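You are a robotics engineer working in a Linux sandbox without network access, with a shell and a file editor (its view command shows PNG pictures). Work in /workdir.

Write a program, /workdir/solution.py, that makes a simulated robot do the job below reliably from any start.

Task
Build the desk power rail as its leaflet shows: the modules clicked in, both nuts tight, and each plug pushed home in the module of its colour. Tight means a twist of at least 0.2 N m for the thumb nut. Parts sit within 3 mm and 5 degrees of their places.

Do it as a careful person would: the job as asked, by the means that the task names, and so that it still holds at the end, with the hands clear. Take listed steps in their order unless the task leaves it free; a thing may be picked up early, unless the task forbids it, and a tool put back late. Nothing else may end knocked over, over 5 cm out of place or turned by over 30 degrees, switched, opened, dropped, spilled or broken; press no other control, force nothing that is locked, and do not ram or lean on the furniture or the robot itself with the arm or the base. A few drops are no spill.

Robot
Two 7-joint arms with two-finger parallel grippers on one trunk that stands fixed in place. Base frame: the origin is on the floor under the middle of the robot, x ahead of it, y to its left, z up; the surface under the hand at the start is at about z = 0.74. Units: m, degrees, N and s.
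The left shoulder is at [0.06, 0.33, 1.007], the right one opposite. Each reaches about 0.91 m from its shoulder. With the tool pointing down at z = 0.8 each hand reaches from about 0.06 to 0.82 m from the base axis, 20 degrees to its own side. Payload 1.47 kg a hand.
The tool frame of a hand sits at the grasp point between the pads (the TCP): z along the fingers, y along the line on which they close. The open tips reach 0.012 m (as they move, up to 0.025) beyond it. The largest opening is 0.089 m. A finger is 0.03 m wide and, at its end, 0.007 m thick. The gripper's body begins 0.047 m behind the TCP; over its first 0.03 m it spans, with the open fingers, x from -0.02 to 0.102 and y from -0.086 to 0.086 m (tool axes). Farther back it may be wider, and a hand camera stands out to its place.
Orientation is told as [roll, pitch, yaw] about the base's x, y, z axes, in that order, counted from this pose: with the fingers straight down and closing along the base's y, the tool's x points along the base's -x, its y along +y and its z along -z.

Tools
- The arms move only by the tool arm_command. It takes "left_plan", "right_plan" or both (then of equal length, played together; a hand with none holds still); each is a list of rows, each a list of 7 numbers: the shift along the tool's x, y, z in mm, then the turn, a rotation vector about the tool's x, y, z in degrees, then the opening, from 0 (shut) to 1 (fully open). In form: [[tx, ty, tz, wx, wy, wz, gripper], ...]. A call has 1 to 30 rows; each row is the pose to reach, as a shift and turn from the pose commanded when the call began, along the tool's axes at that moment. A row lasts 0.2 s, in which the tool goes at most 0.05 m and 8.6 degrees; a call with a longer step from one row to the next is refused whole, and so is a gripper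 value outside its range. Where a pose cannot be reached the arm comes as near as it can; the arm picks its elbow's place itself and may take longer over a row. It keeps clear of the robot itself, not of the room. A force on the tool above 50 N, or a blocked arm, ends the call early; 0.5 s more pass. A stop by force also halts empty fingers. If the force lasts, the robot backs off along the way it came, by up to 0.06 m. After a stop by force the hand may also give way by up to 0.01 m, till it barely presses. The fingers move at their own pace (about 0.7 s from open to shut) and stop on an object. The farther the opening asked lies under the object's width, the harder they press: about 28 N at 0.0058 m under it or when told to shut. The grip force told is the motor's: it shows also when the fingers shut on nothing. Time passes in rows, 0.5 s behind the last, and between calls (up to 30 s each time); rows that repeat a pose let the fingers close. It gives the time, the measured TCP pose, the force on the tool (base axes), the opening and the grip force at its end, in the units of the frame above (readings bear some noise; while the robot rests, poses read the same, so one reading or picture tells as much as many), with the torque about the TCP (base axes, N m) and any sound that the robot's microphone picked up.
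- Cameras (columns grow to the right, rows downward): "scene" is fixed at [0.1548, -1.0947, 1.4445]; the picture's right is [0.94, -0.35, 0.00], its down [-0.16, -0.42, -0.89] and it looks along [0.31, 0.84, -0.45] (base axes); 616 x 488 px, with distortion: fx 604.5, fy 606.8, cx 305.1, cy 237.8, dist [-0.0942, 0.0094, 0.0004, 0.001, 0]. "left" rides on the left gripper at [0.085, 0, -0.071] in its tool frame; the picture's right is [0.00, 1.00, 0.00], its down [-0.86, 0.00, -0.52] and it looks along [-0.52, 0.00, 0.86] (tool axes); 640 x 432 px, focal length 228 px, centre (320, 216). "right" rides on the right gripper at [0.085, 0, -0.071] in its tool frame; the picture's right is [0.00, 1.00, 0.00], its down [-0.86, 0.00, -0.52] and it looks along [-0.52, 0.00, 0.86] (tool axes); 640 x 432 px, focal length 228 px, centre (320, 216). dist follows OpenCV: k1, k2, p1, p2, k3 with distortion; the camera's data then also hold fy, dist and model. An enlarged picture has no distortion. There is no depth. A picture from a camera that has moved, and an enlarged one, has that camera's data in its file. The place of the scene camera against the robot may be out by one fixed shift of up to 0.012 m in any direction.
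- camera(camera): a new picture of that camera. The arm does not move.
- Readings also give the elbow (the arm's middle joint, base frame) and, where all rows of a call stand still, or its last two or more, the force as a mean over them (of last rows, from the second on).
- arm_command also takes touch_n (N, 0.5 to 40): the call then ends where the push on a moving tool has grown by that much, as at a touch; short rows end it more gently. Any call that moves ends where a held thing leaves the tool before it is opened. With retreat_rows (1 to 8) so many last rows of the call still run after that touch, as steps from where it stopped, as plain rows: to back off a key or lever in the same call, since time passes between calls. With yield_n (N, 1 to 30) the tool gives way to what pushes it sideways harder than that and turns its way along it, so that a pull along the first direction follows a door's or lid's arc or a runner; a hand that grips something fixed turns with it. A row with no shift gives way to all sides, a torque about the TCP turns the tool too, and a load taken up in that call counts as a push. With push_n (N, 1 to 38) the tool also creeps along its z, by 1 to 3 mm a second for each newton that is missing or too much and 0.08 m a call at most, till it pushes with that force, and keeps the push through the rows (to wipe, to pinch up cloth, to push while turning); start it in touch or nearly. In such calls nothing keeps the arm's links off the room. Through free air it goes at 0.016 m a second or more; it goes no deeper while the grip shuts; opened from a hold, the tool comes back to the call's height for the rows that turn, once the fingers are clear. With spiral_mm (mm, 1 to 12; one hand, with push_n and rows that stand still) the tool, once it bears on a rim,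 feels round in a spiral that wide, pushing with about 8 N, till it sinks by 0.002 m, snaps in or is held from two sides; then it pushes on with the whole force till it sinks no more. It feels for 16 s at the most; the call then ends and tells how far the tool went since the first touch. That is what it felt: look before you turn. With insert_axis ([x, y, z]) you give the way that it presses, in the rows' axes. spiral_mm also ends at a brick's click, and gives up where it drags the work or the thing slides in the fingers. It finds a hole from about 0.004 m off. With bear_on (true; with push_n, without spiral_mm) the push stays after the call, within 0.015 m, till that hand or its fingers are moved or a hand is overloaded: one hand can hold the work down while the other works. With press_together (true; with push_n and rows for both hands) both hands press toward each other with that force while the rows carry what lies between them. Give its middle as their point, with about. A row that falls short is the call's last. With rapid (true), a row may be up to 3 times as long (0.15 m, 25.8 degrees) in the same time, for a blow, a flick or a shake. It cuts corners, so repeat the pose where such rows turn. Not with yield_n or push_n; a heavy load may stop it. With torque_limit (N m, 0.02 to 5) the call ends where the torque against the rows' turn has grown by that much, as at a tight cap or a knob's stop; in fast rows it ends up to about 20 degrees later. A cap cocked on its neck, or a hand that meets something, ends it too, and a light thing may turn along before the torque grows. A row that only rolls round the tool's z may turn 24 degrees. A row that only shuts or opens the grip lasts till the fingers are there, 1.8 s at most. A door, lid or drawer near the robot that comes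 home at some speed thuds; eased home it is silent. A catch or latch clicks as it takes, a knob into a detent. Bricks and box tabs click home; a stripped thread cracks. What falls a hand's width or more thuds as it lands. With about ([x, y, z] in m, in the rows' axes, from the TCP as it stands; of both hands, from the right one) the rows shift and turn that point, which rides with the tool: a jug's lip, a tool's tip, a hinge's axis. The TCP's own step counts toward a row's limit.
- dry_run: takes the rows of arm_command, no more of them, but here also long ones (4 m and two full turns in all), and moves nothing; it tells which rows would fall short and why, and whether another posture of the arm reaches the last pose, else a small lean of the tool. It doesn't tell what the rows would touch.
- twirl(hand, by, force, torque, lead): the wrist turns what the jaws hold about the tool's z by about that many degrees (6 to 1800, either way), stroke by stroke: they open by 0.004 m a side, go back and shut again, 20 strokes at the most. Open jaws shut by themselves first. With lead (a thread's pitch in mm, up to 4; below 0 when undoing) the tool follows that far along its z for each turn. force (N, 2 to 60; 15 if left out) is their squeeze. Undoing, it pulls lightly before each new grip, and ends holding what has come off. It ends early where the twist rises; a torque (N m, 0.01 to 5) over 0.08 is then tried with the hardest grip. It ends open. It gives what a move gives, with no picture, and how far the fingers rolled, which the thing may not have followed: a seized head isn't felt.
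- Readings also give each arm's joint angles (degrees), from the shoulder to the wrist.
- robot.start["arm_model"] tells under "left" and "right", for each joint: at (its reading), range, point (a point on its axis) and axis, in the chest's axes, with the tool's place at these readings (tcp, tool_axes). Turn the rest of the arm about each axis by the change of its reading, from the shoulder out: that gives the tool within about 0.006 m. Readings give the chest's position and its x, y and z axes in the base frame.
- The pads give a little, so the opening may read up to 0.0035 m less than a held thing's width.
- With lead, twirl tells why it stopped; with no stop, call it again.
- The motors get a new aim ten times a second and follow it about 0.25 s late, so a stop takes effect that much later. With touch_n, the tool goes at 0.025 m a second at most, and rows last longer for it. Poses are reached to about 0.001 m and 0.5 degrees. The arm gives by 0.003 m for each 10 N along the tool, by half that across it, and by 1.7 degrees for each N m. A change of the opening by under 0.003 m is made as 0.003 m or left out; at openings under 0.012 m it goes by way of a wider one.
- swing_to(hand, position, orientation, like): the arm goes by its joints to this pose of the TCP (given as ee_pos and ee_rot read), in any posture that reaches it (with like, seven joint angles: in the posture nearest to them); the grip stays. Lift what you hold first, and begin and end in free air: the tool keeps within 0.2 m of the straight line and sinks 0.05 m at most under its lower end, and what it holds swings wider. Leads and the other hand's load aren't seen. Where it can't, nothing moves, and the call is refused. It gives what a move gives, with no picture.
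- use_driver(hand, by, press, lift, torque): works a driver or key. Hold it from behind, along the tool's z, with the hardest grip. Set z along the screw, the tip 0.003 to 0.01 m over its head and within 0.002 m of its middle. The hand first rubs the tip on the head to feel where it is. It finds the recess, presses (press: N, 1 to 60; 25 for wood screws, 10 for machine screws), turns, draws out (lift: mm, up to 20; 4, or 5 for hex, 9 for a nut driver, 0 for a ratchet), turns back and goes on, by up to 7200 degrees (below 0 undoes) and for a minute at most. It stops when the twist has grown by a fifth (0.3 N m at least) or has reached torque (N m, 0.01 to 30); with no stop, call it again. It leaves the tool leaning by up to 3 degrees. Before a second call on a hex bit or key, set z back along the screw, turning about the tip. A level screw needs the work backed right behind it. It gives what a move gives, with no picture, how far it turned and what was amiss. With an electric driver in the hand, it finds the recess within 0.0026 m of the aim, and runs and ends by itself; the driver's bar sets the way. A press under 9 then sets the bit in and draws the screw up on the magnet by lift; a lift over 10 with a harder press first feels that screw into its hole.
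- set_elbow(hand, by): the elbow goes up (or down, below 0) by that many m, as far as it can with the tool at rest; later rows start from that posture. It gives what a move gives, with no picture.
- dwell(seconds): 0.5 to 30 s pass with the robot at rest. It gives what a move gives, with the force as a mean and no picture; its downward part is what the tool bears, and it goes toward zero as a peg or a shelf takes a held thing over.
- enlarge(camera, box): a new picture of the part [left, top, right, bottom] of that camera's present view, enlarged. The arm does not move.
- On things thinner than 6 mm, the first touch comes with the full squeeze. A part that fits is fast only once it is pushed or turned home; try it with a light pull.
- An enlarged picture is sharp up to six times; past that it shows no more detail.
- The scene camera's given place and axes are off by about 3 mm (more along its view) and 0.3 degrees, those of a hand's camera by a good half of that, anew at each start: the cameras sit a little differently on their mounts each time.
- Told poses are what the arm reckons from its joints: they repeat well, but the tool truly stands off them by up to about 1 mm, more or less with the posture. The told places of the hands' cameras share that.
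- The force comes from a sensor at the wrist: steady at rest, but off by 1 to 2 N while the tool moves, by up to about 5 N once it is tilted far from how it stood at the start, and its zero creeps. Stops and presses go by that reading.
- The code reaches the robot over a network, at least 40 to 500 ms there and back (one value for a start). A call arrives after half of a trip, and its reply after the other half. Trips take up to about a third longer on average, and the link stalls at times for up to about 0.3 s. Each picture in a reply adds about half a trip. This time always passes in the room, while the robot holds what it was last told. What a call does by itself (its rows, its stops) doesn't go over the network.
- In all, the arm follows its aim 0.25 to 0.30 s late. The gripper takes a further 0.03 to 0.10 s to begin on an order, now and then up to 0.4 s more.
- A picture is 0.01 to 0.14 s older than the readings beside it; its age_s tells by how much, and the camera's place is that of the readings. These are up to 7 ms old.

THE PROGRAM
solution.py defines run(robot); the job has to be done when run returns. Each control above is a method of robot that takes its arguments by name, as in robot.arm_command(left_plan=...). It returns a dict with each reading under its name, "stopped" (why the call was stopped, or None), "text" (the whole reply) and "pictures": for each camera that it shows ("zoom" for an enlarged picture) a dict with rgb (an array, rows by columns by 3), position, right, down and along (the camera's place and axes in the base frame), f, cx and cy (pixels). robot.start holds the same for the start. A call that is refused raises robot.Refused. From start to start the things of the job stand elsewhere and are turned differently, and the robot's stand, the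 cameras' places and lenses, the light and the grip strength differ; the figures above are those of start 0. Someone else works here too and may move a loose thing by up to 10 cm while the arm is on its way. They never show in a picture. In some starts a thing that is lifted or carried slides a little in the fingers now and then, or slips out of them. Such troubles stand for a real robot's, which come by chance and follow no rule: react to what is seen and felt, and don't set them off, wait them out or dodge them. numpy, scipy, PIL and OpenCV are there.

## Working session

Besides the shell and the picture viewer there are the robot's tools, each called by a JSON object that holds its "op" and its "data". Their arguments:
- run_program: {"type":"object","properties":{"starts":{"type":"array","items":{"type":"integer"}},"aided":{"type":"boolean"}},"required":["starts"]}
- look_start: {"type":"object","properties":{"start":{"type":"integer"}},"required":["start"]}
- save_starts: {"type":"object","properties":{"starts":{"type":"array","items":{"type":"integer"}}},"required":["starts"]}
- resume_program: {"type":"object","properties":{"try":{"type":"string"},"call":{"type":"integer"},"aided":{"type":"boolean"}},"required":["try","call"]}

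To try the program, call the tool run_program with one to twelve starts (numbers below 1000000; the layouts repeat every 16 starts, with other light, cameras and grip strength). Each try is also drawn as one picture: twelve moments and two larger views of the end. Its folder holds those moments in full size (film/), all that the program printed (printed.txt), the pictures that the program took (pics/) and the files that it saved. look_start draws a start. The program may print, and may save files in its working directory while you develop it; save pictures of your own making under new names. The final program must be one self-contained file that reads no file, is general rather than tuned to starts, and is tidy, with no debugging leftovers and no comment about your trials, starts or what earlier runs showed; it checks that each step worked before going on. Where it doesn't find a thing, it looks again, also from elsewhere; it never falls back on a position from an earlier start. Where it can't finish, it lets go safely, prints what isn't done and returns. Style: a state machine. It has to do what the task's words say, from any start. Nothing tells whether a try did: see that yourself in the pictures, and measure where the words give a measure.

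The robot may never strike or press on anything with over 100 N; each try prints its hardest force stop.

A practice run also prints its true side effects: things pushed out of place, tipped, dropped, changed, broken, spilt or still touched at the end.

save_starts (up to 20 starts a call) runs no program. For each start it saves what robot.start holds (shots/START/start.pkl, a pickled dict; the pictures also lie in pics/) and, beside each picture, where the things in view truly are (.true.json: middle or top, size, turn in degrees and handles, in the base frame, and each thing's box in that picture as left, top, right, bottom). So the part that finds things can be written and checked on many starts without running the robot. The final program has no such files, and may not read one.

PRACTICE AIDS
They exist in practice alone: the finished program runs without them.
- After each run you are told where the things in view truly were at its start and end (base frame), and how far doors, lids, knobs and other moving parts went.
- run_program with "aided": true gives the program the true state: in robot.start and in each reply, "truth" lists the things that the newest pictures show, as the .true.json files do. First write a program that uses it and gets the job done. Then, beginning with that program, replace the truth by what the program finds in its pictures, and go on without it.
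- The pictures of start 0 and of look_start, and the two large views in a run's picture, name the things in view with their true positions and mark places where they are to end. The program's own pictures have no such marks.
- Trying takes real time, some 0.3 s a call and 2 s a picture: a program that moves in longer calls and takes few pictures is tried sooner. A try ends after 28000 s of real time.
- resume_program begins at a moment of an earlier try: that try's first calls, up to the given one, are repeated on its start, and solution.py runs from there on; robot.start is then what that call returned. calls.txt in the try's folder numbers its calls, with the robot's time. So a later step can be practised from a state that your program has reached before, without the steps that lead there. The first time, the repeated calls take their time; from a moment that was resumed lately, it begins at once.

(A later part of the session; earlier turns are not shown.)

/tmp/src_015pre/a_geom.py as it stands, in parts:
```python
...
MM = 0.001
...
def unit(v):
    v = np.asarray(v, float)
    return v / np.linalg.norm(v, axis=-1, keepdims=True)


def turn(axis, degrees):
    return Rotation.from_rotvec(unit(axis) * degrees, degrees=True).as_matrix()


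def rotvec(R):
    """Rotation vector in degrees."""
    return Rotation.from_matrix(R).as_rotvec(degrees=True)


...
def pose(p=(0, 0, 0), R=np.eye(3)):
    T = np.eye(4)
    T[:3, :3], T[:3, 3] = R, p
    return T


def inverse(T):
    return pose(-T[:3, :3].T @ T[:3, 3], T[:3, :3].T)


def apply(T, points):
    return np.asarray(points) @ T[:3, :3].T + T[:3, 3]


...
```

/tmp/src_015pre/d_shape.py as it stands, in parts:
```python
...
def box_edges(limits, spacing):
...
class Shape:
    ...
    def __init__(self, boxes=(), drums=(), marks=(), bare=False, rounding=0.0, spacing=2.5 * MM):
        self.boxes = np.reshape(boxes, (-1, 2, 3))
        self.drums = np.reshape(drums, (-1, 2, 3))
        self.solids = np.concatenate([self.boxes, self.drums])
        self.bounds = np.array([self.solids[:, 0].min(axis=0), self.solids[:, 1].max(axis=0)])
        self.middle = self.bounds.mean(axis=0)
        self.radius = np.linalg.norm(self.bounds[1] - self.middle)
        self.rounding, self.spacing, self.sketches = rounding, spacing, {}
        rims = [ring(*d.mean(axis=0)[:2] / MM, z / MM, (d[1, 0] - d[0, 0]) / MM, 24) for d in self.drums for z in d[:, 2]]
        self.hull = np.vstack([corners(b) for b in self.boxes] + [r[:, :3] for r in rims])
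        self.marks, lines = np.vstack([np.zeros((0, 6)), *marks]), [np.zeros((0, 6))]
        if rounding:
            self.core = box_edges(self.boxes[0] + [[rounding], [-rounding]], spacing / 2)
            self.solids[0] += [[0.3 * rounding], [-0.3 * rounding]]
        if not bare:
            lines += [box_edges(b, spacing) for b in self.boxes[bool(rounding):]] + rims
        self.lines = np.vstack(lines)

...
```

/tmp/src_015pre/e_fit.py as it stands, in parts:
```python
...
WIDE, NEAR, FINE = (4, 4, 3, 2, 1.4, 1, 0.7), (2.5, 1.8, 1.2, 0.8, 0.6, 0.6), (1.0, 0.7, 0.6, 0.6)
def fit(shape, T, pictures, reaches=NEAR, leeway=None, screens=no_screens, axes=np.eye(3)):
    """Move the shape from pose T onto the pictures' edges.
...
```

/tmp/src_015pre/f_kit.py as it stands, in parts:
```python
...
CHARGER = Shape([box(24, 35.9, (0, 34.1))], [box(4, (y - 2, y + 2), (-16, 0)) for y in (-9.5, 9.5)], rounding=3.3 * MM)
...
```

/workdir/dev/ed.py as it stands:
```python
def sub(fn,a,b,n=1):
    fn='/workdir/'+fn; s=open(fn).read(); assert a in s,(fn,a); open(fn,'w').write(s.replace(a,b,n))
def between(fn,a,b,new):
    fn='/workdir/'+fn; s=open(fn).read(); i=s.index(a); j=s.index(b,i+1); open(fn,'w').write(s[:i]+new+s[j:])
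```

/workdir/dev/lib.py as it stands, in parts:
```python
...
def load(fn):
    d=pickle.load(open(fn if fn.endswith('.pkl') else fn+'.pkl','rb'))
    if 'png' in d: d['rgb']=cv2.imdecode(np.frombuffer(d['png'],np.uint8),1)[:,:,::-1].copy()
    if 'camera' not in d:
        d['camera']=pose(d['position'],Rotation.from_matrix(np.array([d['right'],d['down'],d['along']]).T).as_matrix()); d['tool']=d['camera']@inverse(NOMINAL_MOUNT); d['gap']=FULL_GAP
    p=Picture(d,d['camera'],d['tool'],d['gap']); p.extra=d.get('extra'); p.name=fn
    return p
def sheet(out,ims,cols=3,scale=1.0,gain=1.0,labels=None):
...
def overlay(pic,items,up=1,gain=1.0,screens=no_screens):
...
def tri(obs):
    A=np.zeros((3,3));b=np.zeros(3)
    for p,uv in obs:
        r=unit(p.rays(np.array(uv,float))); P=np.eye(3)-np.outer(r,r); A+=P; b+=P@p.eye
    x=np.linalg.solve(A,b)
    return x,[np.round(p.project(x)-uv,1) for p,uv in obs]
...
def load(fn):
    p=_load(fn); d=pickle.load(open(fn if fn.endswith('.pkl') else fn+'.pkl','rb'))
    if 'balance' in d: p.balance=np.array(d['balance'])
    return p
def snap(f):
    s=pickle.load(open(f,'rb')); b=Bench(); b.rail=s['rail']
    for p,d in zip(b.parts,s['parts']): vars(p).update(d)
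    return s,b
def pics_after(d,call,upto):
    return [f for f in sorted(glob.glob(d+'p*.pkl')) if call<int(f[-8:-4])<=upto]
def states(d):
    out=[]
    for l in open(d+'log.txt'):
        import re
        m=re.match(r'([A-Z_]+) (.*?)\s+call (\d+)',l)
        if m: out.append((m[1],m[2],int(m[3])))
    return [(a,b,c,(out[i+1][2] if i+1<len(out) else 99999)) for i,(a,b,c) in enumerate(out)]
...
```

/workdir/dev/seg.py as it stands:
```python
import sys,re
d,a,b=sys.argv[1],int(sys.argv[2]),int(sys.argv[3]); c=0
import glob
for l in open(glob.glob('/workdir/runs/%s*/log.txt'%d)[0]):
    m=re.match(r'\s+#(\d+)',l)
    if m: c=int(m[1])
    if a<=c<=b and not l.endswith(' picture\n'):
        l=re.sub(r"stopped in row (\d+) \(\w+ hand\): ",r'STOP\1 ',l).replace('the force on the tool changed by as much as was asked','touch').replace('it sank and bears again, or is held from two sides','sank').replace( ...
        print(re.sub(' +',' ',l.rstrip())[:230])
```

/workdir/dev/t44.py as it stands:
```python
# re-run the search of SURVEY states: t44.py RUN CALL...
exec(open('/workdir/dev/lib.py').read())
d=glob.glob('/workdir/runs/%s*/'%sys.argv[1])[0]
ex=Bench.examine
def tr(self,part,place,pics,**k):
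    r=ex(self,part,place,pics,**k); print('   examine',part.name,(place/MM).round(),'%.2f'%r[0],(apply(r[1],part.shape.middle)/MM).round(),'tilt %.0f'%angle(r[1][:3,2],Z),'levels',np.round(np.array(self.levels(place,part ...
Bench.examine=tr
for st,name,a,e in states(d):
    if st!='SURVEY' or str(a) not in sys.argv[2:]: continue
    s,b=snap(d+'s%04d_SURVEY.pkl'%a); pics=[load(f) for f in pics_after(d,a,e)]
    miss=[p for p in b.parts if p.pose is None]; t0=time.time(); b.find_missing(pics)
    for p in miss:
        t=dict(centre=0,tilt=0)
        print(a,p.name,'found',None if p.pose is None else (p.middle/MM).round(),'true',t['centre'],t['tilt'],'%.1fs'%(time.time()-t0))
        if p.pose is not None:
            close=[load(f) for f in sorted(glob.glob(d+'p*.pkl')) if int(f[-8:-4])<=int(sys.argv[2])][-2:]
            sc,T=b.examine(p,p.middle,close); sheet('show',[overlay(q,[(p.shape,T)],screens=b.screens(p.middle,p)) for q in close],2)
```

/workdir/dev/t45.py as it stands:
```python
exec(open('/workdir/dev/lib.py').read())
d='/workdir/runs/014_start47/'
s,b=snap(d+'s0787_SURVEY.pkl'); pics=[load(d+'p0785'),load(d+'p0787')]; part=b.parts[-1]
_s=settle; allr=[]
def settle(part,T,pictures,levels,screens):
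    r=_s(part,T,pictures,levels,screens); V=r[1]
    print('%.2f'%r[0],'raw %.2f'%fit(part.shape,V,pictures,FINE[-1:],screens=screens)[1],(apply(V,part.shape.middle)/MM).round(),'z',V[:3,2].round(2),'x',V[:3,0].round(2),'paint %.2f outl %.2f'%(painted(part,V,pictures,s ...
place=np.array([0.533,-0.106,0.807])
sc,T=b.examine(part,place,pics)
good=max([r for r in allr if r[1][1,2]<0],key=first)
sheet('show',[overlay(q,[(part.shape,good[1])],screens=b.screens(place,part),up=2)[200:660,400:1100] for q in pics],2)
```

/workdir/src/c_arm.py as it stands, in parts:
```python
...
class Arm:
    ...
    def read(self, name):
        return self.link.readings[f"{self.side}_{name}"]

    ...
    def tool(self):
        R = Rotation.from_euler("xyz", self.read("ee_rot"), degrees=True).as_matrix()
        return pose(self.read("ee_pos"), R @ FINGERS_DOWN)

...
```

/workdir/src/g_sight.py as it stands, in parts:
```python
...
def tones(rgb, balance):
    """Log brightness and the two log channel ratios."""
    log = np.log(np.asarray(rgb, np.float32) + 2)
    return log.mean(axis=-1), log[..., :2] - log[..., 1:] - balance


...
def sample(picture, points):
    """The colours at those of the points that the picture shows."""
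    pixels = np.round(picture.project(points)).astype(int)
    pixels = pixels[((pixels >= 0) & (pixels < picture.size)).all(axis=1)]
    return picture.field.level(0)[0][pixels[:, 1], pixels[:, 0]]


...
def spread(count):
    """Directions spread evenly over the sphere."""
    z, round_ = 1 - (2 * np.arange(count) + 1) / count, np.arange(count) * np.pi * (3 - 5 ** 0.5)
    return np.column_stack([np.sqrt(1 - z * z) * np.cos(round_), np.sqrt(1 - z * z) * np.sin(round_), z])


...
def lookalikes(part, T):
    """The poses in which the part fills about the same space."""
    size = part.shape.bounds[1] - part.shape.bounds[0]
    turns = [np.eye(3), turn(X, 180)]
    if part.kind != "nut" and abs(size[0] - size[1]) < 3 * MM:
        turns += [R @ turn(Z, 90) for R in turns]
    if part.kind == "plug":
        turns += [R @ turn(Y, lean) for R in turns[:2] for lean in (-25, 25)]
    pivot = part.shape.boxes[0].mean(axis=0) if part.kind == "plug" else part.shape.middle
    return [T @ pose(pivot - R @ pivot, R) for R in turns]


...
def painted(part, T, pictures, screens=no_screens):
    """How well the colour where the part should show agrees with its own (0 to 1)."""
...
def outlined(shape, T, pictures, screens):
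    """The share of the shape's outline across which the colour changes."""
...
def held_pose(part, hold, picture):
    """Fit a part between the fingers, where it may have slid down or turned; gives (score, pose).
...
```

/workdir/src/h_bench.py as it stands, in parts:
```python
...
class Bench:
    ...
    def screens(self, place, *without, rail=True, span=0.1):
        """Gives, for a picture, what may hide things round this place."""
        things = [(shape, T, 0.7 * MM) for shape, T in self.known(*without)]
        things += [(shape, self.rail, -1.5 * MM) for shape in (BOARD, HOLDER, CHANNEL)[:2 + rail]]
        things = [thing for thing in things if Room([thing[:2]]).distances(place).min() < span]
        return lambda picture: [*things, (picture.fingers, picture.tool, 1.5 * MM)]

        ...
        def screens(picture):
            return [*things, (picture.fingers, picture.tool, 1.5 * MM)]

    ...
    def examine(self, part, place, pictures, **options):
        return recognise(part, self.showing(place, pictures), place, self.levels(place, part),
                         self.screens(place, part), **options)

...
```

View /workdir/view/show.png

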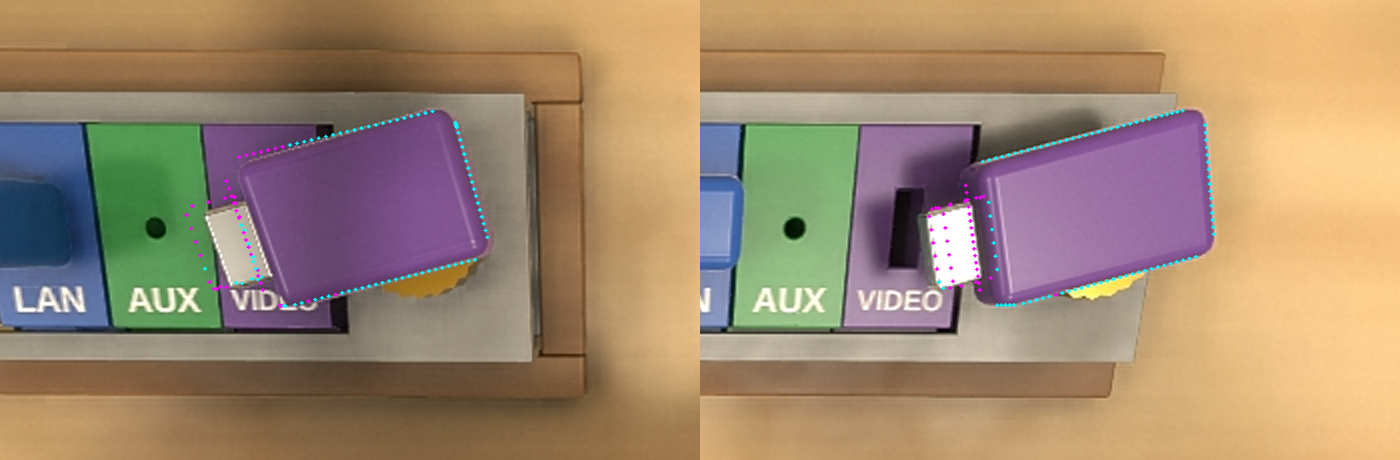

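```bash
cd /workdir && cat > /tmp/e9.py <<'EOF'
exec(open('/workdir/dev/ed.py').read())
G='src/g_sight.py'
sub(G,'''    if part.kind != "nut" and abs(size[0] - size[1]) < 3 * MM:
        turns += [R @ turn(Z, 90) for R in turns]
''','''    if part.kind != "nut" and abs(size[0] - size[1]) < 3 * MM:
        turns += [R @ turn(Z, 90) for R in turns]
    if part.kind == "plug":
        turns += [R @ turn(Y, lean) for R in turns[:2] for lean in (-25, 25)]
''')
EOF
python3 /tmp/e9.py; export OMP_NUM_THREADS=1 OPENBLAS_NUM_THREADS=1; python3 dev/t45.py | sort -r | head -6; python3 dev/t44.py 014_start43 809 826 | grep -A1 found;  python3 dev/t44.py 014_start47 787 805 822 | grep -A1 found
```

```text
0.50 raw 0.55 [ 535. -114.  811.] z [-0.23  0.95  0.19] x [-0.08  0.18 -0.98] paint 1.00 outl 0.88
0.47 raw 0.52 [ 533. -106.  812.] z [ 0.24 -0.96 -0.16] x [-0.05 -0.18  0.98] paint 1.00 outl 0.95
0.46 raw 0.52 [ 533. -106.  812.] z [ 0.24 -0.96 -0.16] x [-0.07  0.15 -0.99] paint 1.00 outl 0.95
0.46 raw 0.52 [ 532. -107.  808.] z [ 0.26 -0.97 -0.01] x [ 0.01 -0.01  1.  ] paint 1.00 outl 0.94
0.44 raw 0.52 [ 534. -113.  809.] z [-0.24  0.94 -0.22] x [-0.06  0.21  0.98] paint 1.00 outl 0.85
0.43 raw 0.44 [ 533. -106.  812.] z [ 0. -0.  1.] x [-0.26  0.97  0.  ] paint 1.00 outl 0.93
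809 usb stick found [530.  29. 799.] true 0 0 9.1s
   examine usb stick [530.  29. 799.] 0.63 [530.  31. 795.] tilt 68 levels [ 6. 26. 32.]
--
826 usb stick found [530.  20. 797.] true 0 0 2.2s
   examine usb stick [530.  20. 797.] 0.61 [530.  21. 798.] tilt 70 levels [ 6. 32.]
787 video stick found [ 532. -106.  814.] true 0 0 9.7s
   examine video stick [ 532. -106.  814.] 0.49 [ 535. -114.  811.] tilt 79 levels [ 7. 30. 32.]
--
805 video stick found [ 533. -106.  807.] true 0 0 5.1s
   examine video stick [ 533. -106.  807.] 0.49 [ 535. -114.  810.] tilt 85 levels [ 7. 30. 32.]
--
822 video stick found [ 533. -106.  808.] true 0 0 4.9s
   examine video stick [ 533. -106.  808.] 0.50 [ 535. -114.  811.] tilt 79 levels [ 7. 30. 32.]
```

View /workdir/view/show.png

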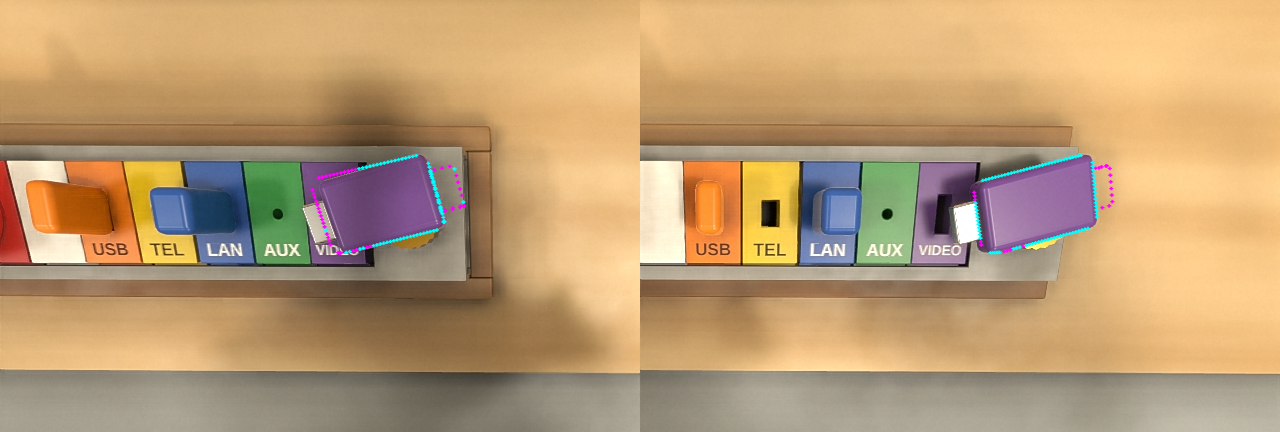

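```bash
cd /workdir && cat > dev/t46.py <<'EOF'
exec(open('/workdir/dev/lib.py').read())
d='/workdir/runs/014_start47/'
s,b=snap(d+'s0787_SURVEY.pkl'); pics=[load(d+'p0785'),load(d+'p0787')]; part=b.parts[-1]
# triangulate corners of the pin's upper face and of the body
k=lambda u,v:((u+400+0.5)/2-0.5,(v+200+0.5)/2-0.5)
for name,a,c in (('pin tip far',(206,213),(930-700,209)),('pin tip near',(229,286),(937-700,288)),('pin root far',(246,203),(972-700,205)),('pin root near',(270,276),(980-700,283)),('end far',(447,110),(1205-700,111)),('end near',(490,256),(1215-700,252))):
    x,r=tri([(pics[0],k(*a)),(pics[1],k(*c))]); print(name,(x/MM).round(1),r)
place=np.array([0.533,-0.106,0.807]); sc=b.screens(place,part); out=[]
for lean in (10,20,30):
    z=unit([0.25,-0.97,np.tan(np.radians(lean))]); y=unit(np.cross(z,Z)); R=np.column_stack([np.cross(y,z),y,z])
    T=pose(place-R@part.shape.middle,R); T,s=fit(part.shape,T,pics,WIDE+FINE,screens=sc); print(lean,'%.2f'%s,(apply(T,part.shape.middle)/MM).round(),T[:3,2].round(2),T[:3,0].round(2)); out.append((s,T))
sheet('show',[overlay(q,[(part.shape,max(out,key=first)[1])],screens=sc,up=2)[200:660,400:1100] for q in pics],2)
EOF
export OMP_NUM_THREADS=1 OPENBLAS_NUM_THREADS=1; python3 dev/t46.py
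```

```text
pin tip far [533.3 -81.6 811. ] [array([-0.1, -0.8]), array([-0.1,  0.8])]
pin tip near [520.  -84.4 811.2] [array([0.1, 0.7]), array([ 0.1, -0.7])]
pin root far [534.5 -89.1 811.1] [array([0.1, 0.7]), array([ 0.1, -0.7])]
pin root near [521.4 -92.2 811.3] [array([0.1, 1.9]), array([ 0.2, -1.9])]
end far [ 550.1 -126.5  813.4] [array([0. , 0.4]), array([ 0.1, -0.4])]
end near [ 526.1 -132.9  813.1] [array([-0. , -0.8]), array([-0.1,  0.8])]
10 0.52 [ 533. -106.  808.] [ 0.25 -0.97 -0.  ] [-0.02 -0.01  1.  ]
20 0.52 [ 532. -105.  808.] [ 0.26 -0.96  0.13] [-0.03  0.13  0.99]
30 0.48 [ 532. -105.  806.] [ 0.22 -0.85  0.48] [-0.13  0.46  0.88]
```

View /workdir/view/show.png

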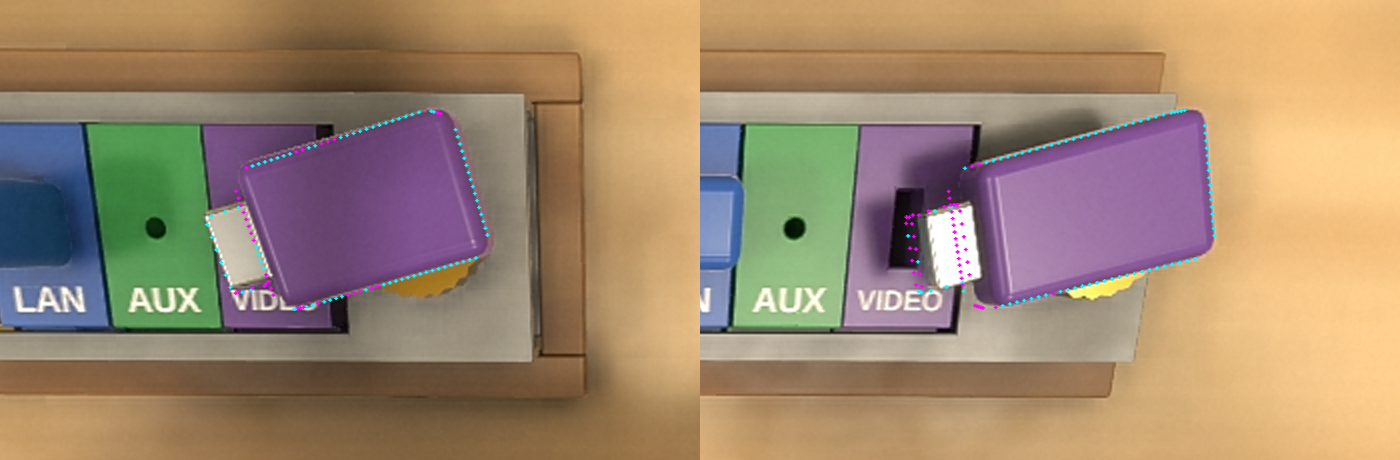

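```bash
cd /workdir && cat > /tmp/e10.py <<'EOF'
exec(open('/workdir/dev/ed.py').read())
sub('src/g_sight.py','''    if part.kind == "plug":
        turns += [R @ turn(Y, lean) for R in turns[:2] for lean in (-25, 25)]
''','')
sub('src/d_shape.py','lines += [box_edges(b, spacing) for b in self.boxes[bool(rounding):]] + rims','lines += [box_edges(b, spacing / 3 if rounding else spacing) for b in self.boxes[bool(rounding):]] + rims')
EOF
export OMP_NUM_THREADS=1 OPENBLAS_NUM_THREADS=1; cat dev/t40.py; (python3 dev/t40.py 0/2 > /tmp/o0 & python3 dev/t40.py 1/2 > /tmp/o1; wait); cat /tmp/o0 /tmp/o1 | cut -c1-170 | tail -40; python3 /tmp/e10.py;  python3 dev/t46.py | tail -3; python3 dev/t45.py | sort -r | head -4; python3 dev/t44.py 014_start43 809 826 | grep -A1 found;  python3 dev/t44.py 014_start47 787 805 822 | grep -A1 found
```

```text
exec(open('/workdir/dev/lib.py').read())
np.set_printoptions(precision=1)
src=open('/tmp/src_014/g_sight.py').read(); exec(src[src.index('def held_pose'):src.index('def top_face')].replace('held_pose','old_pose'))
k,n=map(int,sys.argv[1].split('/')); i=0; E=[]
for d in sorted(glob.glob('/workdir/runs/01[1-4]*/')):
    S=states(d)
    for j,(st,name,c0,c1) in enumerate(S):
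        if st not in('ALIGN','SET_DOWN') or S[j-1][0]!='PICK': continue
        i+=1
        if i%n!=k: continue
        s,b=snap(d+'s%04d_%s.pkl'%(c0,st)); part=b.parts[s['move'][0]]; hold=s['move'][2]
        fs=pics_after(d,c0,c1)
        if not fs: continue
        p=load(fs[0]); T0=p.tool@inverse(hold); R=p.tool[:3,:3]; m=part.shape.middle
        if abs(p.gap-s['move'][3])>4*MM: continue
        t=true_near(p,part,apply(T0,m)); ref=t['centre'] if t is not None and np.linalg.norm(t['centre']-apply(T0,m))<0.03 else None
        (sa,A),(sb,B)=old_pose(part,hold,p),held_pose(part,hold,p)
        dl=lambda T:np.append((apply(T,m)-apply(T0,m))@R/MM,rotvec(R.T@T[:3,:3]@T0[:3,:3].T@R)[1])[[0,2,3]]
        tr=None if ref is None else ((ref-apply(T0,m))@R/MM)[[0,2]]
        if tr is not None: E.append([np.linalg.norm(dl(A)[:2]-tr),np.linalg.norm(dl(B)[:2]-tr)])
        if np.abs(dl(A)-dl(B)).max()>1.2 or (part.kind=='plug' and np.abs(dl(B)).max()>1.2): print(d[-12:-1],c0,st,part.name,'old %.2f'%sa,dl(A),'new %.2f'%sb,dl(B),'truth',tr,t and t['tilt'],flush=True)
E=np.array(E); print(len(E),E.mean(0),np.percentile(E,[90,99,100],axis=0).T)
012_start34 893 ALIGN network tester old 0.84 [-0.9  2.6  3.6] new 0.96 [ 0.7  0.6 -0. ] truth None None
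012_start37 1354 ALIGN second end block old 0.65 [-2.9  5.4 -4. ] new 0.64 [-2.3  4.7 -1.7] truth [-2.2  4.9] 3
014_start36 723 ALIGN usb stick old 0.82 [-1.5  0.4  2.2] new 0.74 [-0.1 -1.2  0. ] truth None None
014_start42 422 SET_DOWN network module old 0.60 [0.3 0.9 7.1] new 0.58 [-0.4  0.1  0. ] truth [-0.1  0.1] 15
014_start43 790 ALIGN usb stick old 0.67 [-3.7  2.9 -9.7] new 0.77 [-0.2 -2.6  0. ] truth None None
014_start45 743 ALIGN usb stick old 0.88 [-1.9 -0.   2.1] new 0.77 [-0.2 -1.8 -0.1] truth None None
014_start47 709 ALIGN usb stick old 0.70 [-2.1  2.5  3.4] new 0.90 [ 0.1  0.1 -0. ] truth None None
014_start47 766 ALIGN video stick old 0.79 [-1.8  2.3  0.1] new 0.76 [-0.9  1.4 -0.5] truth None None
179 [1.2 1.2] [[2.  2.5 2.7]
 [2.  2.5 2.7]]
012_start32 359 ALIGN blank module old 0.39 [-2.6  2.9 -2.3] new 0.40 [-0.3  0.1  0.1] truth [-1.   1.2] 4
012_start37 1674 ALIGN usb stick old 0.76 [-1.4  1.2  1.5] new 0.95 [-0.2 -0.1 -0. ] truth None None
012_start37 1731 ALIGN video stick old 0.72 [-0.   3.2 -0.4] new 0.73 [-0.3  3.5 -0.1] truth None None
014_start35 735 ALIGN usb stick old 0.81 [ 0.1 -0.   2.8] new 0.75 [0.1 0.1 0. ] truth None None
180 [1.4 1.3] [[2.1 3.3 9.5]
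 [2.  3.  9.5]]
10 0.52 [ 532. -106.  808.] [ 0.26 -0.97 -0.01] [ 0.02 -0.    1.  ]
20 0.42 [ 533. -107.  814.] [ 0.26 -0.91  0.33] [-0.06  0.32  0.94]
30 0.34 [ 532. -106.  805.] [ 0.26 -0.8   0.53] [-0.1   0.53  0.84]
0.41 raw 0.43 [ 532. -104.  812.] z [ 0. -0.  1.] x [-0.26  0.97  0.  ] paint 1.00 outl 0.86
0.41 raw 0.42 [ 532. -104.  812.] z [ 0. -0.  1.] x [-0.26  0.97  0.  ] paint 1.00 outl 0.86
0.40 raw 0.46 [ 533. -109.  808.] z [ 0.28 -0.79  0.55] x [-0.08  0.55  0.83] paint 1.00 outl 0.87
0.27 raw 0.33 [526. -89. 793.] z [ 1. -0.  0.] x [ 0.  0. -1.] paint 0.72 outl 0.79
809 usb stick found [530.  19. 798.] true 0 0 7.2s
   examine usb stick [530.  19. 798.] 0.54 [530.  20. 795.] tilt 90 levels [ 6. 32.]
--
826 usb stick found [530.  19. 795.] true 0 0 1.5s
   examine usb stick [530.  19. 795.] 0.55 [530.  20. 795.] tilt 90 levels [ 6. 32.]
787 video stick found [ 533. -106.  808.] true 0 0 8.8s
   examine video stick [ 533. -106.  808.] 0.47 [ 532. -106.  808.] tilt 90 levels [ 7. 30. 32.]
--
805 video stick found [ 533. -106.  808.] true 0 0 3.9s
   examine video stick [ 533. -106.  808.] 0.47 [ 532. -106.  808.] tilt 90 levels [ 7. 30. 32.]
--
822 video stick found [ 533. -106.  808.] true 0 0 4.0s
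   examine video stick [ 533. -106.  808.] 0.47 [ 532. -106.  808.] tilt 90 levels [ 7. 30. 32.]
```

```bash
cd /workdir && export OMP_NUM_THREADS=1 OPENBLAS_NUM_THREADS=1; cat > dev/t47.py <<'EOF'
# held_pose on plugs with two pin densities
exec(open('/workdir/dev/lib.py').read())
np.set_printoptions(precision=1)
import copy
for d in sorted(glob.glob('/workdir/runs/01[1-4]*/')):
    S=states(d)
    for j,(st,name,c0,c1) in enumerate(S):
        if st!='ALIGN' or S[j-1][0]!='PICK': continue
        s,b=snap(d+'s%04d_%s.pkl'%(c0,st)); part=b.parts[s['move'][0]]; hold=s['move'][2]
        fs=pics_after(d,c0,c1)
        if not fs or part.kind!='plug' or part.shape is CHARGER: continue
        old=copy.copy(part); old.shape=copy.copy(part.shape); old.shape.lines=box_edges(part.shape.boxes[1],2.5*MM); line=''
        for q in (old,part):
            h=hold
            for f in fs[:2]:
                p=load(f); T0=p.tool@inverse(hold); R=p.tool[:3,:3]; m=np.array([0,0,part.shape.bounds[0,2]])
                sc,T=held_pose(q,h,p); h=inverse(T)@p.tool
                line+=' %.2f %s'%(sc,np.append((apply(T,m)-apply(T0,m))@R/MM,rotvec(R.T@T[:3,:3]@T0[:3,:3].T@R)[1])[[0,2,3]])
            line+=' |'
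        print(d[-12:-1],c0,part.name[:5],line,flush=True)
EOF
python3 dev/t47.py & (python3 dev/t13.py 0; python3 dev/t13.py 1) > /tmp/o13; wait; grep -v "fine\|find " /tmp/o13 | cut -c1-150
```

```text
012_start32 1256 usb s  0.86 [0. 0. 0.] 1.03 [0. 0. 0.] | 0.70 [0. 0. 0.] 0.91 [0.1 0.  0. ] |
012_start32 1285 netwo  0.96 [0.3 0.3 0. ] 0.96 [0.4 0.3 0. ] | 0.82 [0.4 0.3 0. ] 0.82 [0.5 0.3 0. ] |
012_start32 1347 video  0.85 [ 0.   0.6 -0.1] 0.75 [-0.5  1.3 -0.7] | 0.76 [ 0.1  0.5 -0.1] 0.74 [ 0.1  0.3 -0.1] |
012_start33 828 usb s  0.99 [0.2 0.2 0. ] 0.98 [0.2 0.2 0. ] | 0.90 [0.3 0.2 0. ] 0.88 [0.3 0.2 0. ] |
012_start33 864 netwo  1.03 [0.1 0.  0. ] 1.04 [0.1 0.  0. ] | 0.83 [0.1 0.  0. ] 0.87 [ 0.2 -0.   0. ] |
012_start33 920 video  0.68 [-0.2 -0.1 -0.1] 0.90 [-0.6 -0.2 -0.1] | 0.74 [-0.4  0.  -0.2] 0.79 [-0.6 -0.1 -0.2] |
012_start34 817 usb s  0.83 [-0.1 -0.3  0. ] 0.92 [ 0.  -0.4  0.1] | 0.78 [-0.  -0.3  0. ] 0.81 [ 0.1 -0.4  0.1] |
012_start34 893 netwo  0.96 [ 0.7  0.6 -0. ] 0.95 [ 0.7  0.8 -0. ] | 0.73 [ 0.7  0.6 -0. ] 0.75 [ 0.8  0.8 -0. ] |
012_start34 924 video  1.07 [-0.4 -0.2 -0. ] 1.15 [-0.4 -0.1 -0. ] | 1.01 [-0.3 -0.2 -0. ] 1.04 [-0.4 -0.2  0. ] |
012_start37 1674 usb s  0.95 [-0.2 -0.1 -0. ] 0.86 [-0.3 -0.1 -0. ] | 0.89 [ 0.  -0.2  0.1] 0.87 [ 0.1 -0.2  0.1] |
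012_start37 1702 netwo  0.98 [ 0.1  0.1 -0. ] 0.95 [ 0.   0.2 -0. ] | 0.76 [ 0.1  0.1 -0. ] 0.74 [ 0.1  0.1 -0. ] |
012_start37 1731 video  0.73 [-0.3  3.5 -0.1] 0.91 [-0.5  3.6 -0.1] | 0.68 [-0.2  3.3 -0.1] 0.83 [-0.3  3.4 -0.2] |
014_start35 735 usb s  0.75 [0.1 0.1 0. ] 0.72 [ 0.2  0.3 -0. ] | 0.79 [0.4 0.3 0. ] 0.77 [0.7 0.3 0.1] |
014_start35 766 netwo  0.89 [-0.1 -0.3  0. ] 0.92 [-0.  -0.4  0. ] | 0.75 [-0.1 -0.3  0. ] 0.80 [-0.  -0.4  0. ] |
014_start35 799 video  0.95 [-0.5 -0.1 -0.1] 0.94 [-0.6  0.  -0.1] | 0.92 [-0.5 -0.1 -0.1] 0.85 [-0.6  0.  -0.1] |
014_start36 723 usb s  0.74 [-0.1 -1.2  0. ] 0.89 [-0.1 -1.1 -0. ] | 0.81 [-0.2 -0.1 -0. ] 0.77 [-0.3 -0.1 -0.1] |
014_start36 753 netwo  0.92 [-0.2 -0.1 -0. ] 0.80 [-0.2  0.  -0. ] | 0.92 [ 0.1 -0.1  0. ] 0.79 [ 0.3 -0.1  0.1] |
014_start36 785 video  0.95 [-0.2  0.2 -0.1] 1.00 [-0.4  0.4 -0.1] | 0.84 [-0.1  0.2 -0.1] 0.87 [0.  0.2 0. ] |
014_start38 706 usb s  0.98 [0.2 0.1 0. ] 0.94 [0.2 0.1 0. ] | 0.90 [0.2 0.1 0. ] 0.82 [0.3 0.  0.1] |
014_start38 743 netwo  0.83 [-0.3 -0.5  0. ] 0.96 [-0.3 -0.6  0. ] | 0.72 [ 0.5 -1.1  0.5] 0.88 [ 0.6 -1.1  0.5] |
014_start38 777 video  0.95 [-0.2  0.1 -0.1] 0.76 [-0.2  0.2 -0.1] | 0.91 [-0.2  0.1 -0.1] 0.77 [-0.2  0.2 -0.1] |
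014_start41 726 usb s  0.89 [ 0.1 -0.2  0. ] 0.89 [ 0.1 -0.3  0.1] | 0.83 [ 0.1 -0.2  0.1] 0.75 [ 0.2 -0.3  0.1] |
014_start41 756 netwo  0.89 [ 0.  -0.2  0. ] 0.89 [ 0.1 -0.3  0.1] | 0.73 [ 0.1 -0.2  0. ] 0.71 [ 0.2 -0.4  0.1] |
014_start41 785 video  1.00 [-0.4 -0.2 -0. ] 1.04 [-0.4 -0.2 -0.1] | 0.95 [-0.5 -0.2 -0.1] 0.96 [-0.4 -0.2 -0.1] |
014_start43 790 usb s  0.77 [-0.1 -2.6  0. ] 0.90 [-0.2 -2.5  0. ] | 0.85 [-1.  -0.8 -0. ] 0.78 [-1.  -1.1  0. ] |
014_start45 743 usb s  0.77 [-0.3 -1.8 -0.1] 0.98 [-0.4 -1.7 -0.1] | 0.85 [-0.7 -0.5 -0.1] 0.87 [-0.8 -0.5 -0.1] |
014_start45 774 netwo  0.80 [-0.3 -0.4  0. ] 0.97 [-0.3 -0.6  0. ] | 0.69 [-0.3 -0.4  0. ] 0.87 [-0.3 -0.6  0. ] |
014_start45 808 video  1.06 [-0.4  0.1 -0.1] 1.10 [-0.6  0.2 -0.1] | 0.98 [-0.4  0.1 -0.1] 1.02 [-0.6  0.2 -0.1] |
014_start47 709 usb s  0.90 [ 0.1  0.1 -0. ] 0.92 [ 0.   0.2 -0. ] | 0.76 [ 0.1  0.1 -0. ] 0.80 [ 0.1  0.2 -0. ] |
014_start47 736 netwo  0.80 [ 0.   0.2 -0. ] 0.87 [-0.   0.4 -0. ] | 0.69 [0.3 0.2 0. ] 0.85 [0.5 0.2 0.1] |
014_start47 766 video  0.76 [-1.2  1.4 -0.5] 0.96 [-1.3  1.4 -0.5] | 0.70 [-1.1  1.4 -0.5] 0.85 [-1.2  1.4 -0.4] |
   fascia 0.73 [0.624  0.0642 0.7577] -90.0 1.4s
007_start21/ rail 0.40 [0.6 1.7 0.4] -89.92 1.1s
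   fascia 0.57 [0.6251 0.1133 0.7576] -90.0 1.2s
   OFF red socket module 10.6 [0.7   0.473 0.763]
007_start26/ rail 0.45 [2.9 0.2 3. ] -89.71 1.1s
   fascia 0.63 [0.6749 0.0155 0.7578] -90.0 1.2s
007_start30/ rail 0.45 [ 0.9 -1.8  3.7] -90.08 1.1s
   fascia 0.66 [0.6257 0.0155 0.7558] -90.1 1.2s
007_start18/ rail 0.48 [-1.4  1.2  1.6] -90.06 1.0s
   fascia 0.76 [0.6245 0.0148 0.7567] -90.2 1.1s
   OFF first white socket module 7.4 [0.606 0.275 0.779]
   OFF red socket module 7.8 [0.444 0.071 0.767]
007_start25/ rail 0.45 [-0.9 -0.3 -1. ] -90.02 1.1s
   fascia 0.47 [ 0.6244 -0.0344  0.7551] -90.4 1.2s
007_start28/ rail 0.42 [2.6 1.9 2.4] -89.81 1.1s
   fascia 0.73 [0.625  0.0156 0.7566] -90.1 1.2s
```

```bash
cd /workdir && export OMP_NUM_THREADS=1 OPENBLAS_NUM_THREADS=1; time (python3 dev/t31.py '01[1-4]' 0/2 prior > /tmp/o0 2>&1 & python3 dev/t31.py '01[1-4]' 1/2 prior > /tmp/o1 2>&1; wait); grep -hv "^ok" /tmp/o0 /tmp/o1 | cut -c1-150; grep -h "^ok" /tmp/o0 /tmp/o1 | awk '{for(i=1;i<=NF;i++) if($i=="score" && $(i+1)<0.36) print}' | cut -c1-150
```

```text
186 bad 0.0 odd 17.0 score pct [0.22 0.49 0.55 0.61 0.66] time 0.9 3.7
187 bad 0.0 odd 19.0 score pct [0.25 0.47 0.55 0.61 0.68] time 0.9 3.9
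ok  012_start37 1398 second end block score 0.22 [-0.8  0.  -1. ] tilt 1/0 1.9s
ok  012_start37 1433 second end block score 0.25 [-0.2 -0.3 -0.6] tilt 0/0 1.9s
ok  014_start47 242 usb module score 0.25 [-0.1 -0.4 -0.2] tilt 0/0 2.1s
real	2m55.255s
user	5m43.629s
sys	0m1.358s
```

```bash
cd /workdir && export OMP_NUM_THREADS=1 OPENBLAS_NUM_THREADS=1; cat > dev/t48.py <<'EOF'
# score terms of a LOCATE: t48.py RUN CALL [RUN CALL ...]
exec(open('/workdir/dev/lib.py').read())
ims=[]
for run,call in zip(sys.argv[1::2],map(int,sys.argv[2::2])):
    d=glob.glob('/workdir/runs/%s*/'%run)[0]
    st,name,a,e=[x for x in states(d) if x[0]=='LOCATE' and x[2]==call][0]
    s,b=snap(d+'s%04d_LOCATE.pkl'%a); part=b.parts[s['part']]; pics=[load(f) for f in pics_after(d,a,e)]; place=part.middle
    sc,T=b.examine(part,place,pics); scr=b.screens(place,part)
    print(run,call,part.name,'%.2f'%sc,'raw %.2f'%fit(part.shape,T,pics,FINE[-1:],screens=scr)[1],'paint %.2f outl %.2f'%(painted(part,T,pics,scr),outlined(part.shape,T,pics,scr)))
    for p in pics:
        c=sample(p,apply(T,part.shape.middle+spread(60)*0.006)); sh,t=tones(c,p.balance); print('   rgb',np.median(c,0).round(),'tint',np.percentile(t,[15,50,85],axis=0).round(2).tolist(),'bal',p.balance.round(2))
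        ims.append(overlay(p,[(part.shape,T)],screens=scr))
sheet('show',ims,2,0.8)
EOF
python3 dev/t48.py 014_start47 242 012_start37 1398; python3 dev/seg.py 014_start47 242 247 | grep examine
```

```text
014_start47 242 usb module 0.25 raw 0.67 paint 0.32 outl 0.98
   rgb [254. 166.  65.] tint [[0.4, 0.76], [0.41, 0.8], [0.86, 2.01]] bal [0.01 0.12]
   rgb [254. 176.  95.] tint [[0.33, 0.44], [0.36, 0.48], [1.25, 1.66]] bal [0.01 0.12]
012_start37 1398 second end block 0.22 raw 0.50 paint 1.00 outl 0.64
   rgb [116. 118. 112.] tint [[0.02, -0.01], [0.02, -0.0], [0.03, 0.03]] bal [-0.04  0.05]
   rgb [102. 104.  99.] tint [[0.01, -0.01], [0.02, -0.0], [0.03, 0.02]] bal [-0.04  0.05]
```

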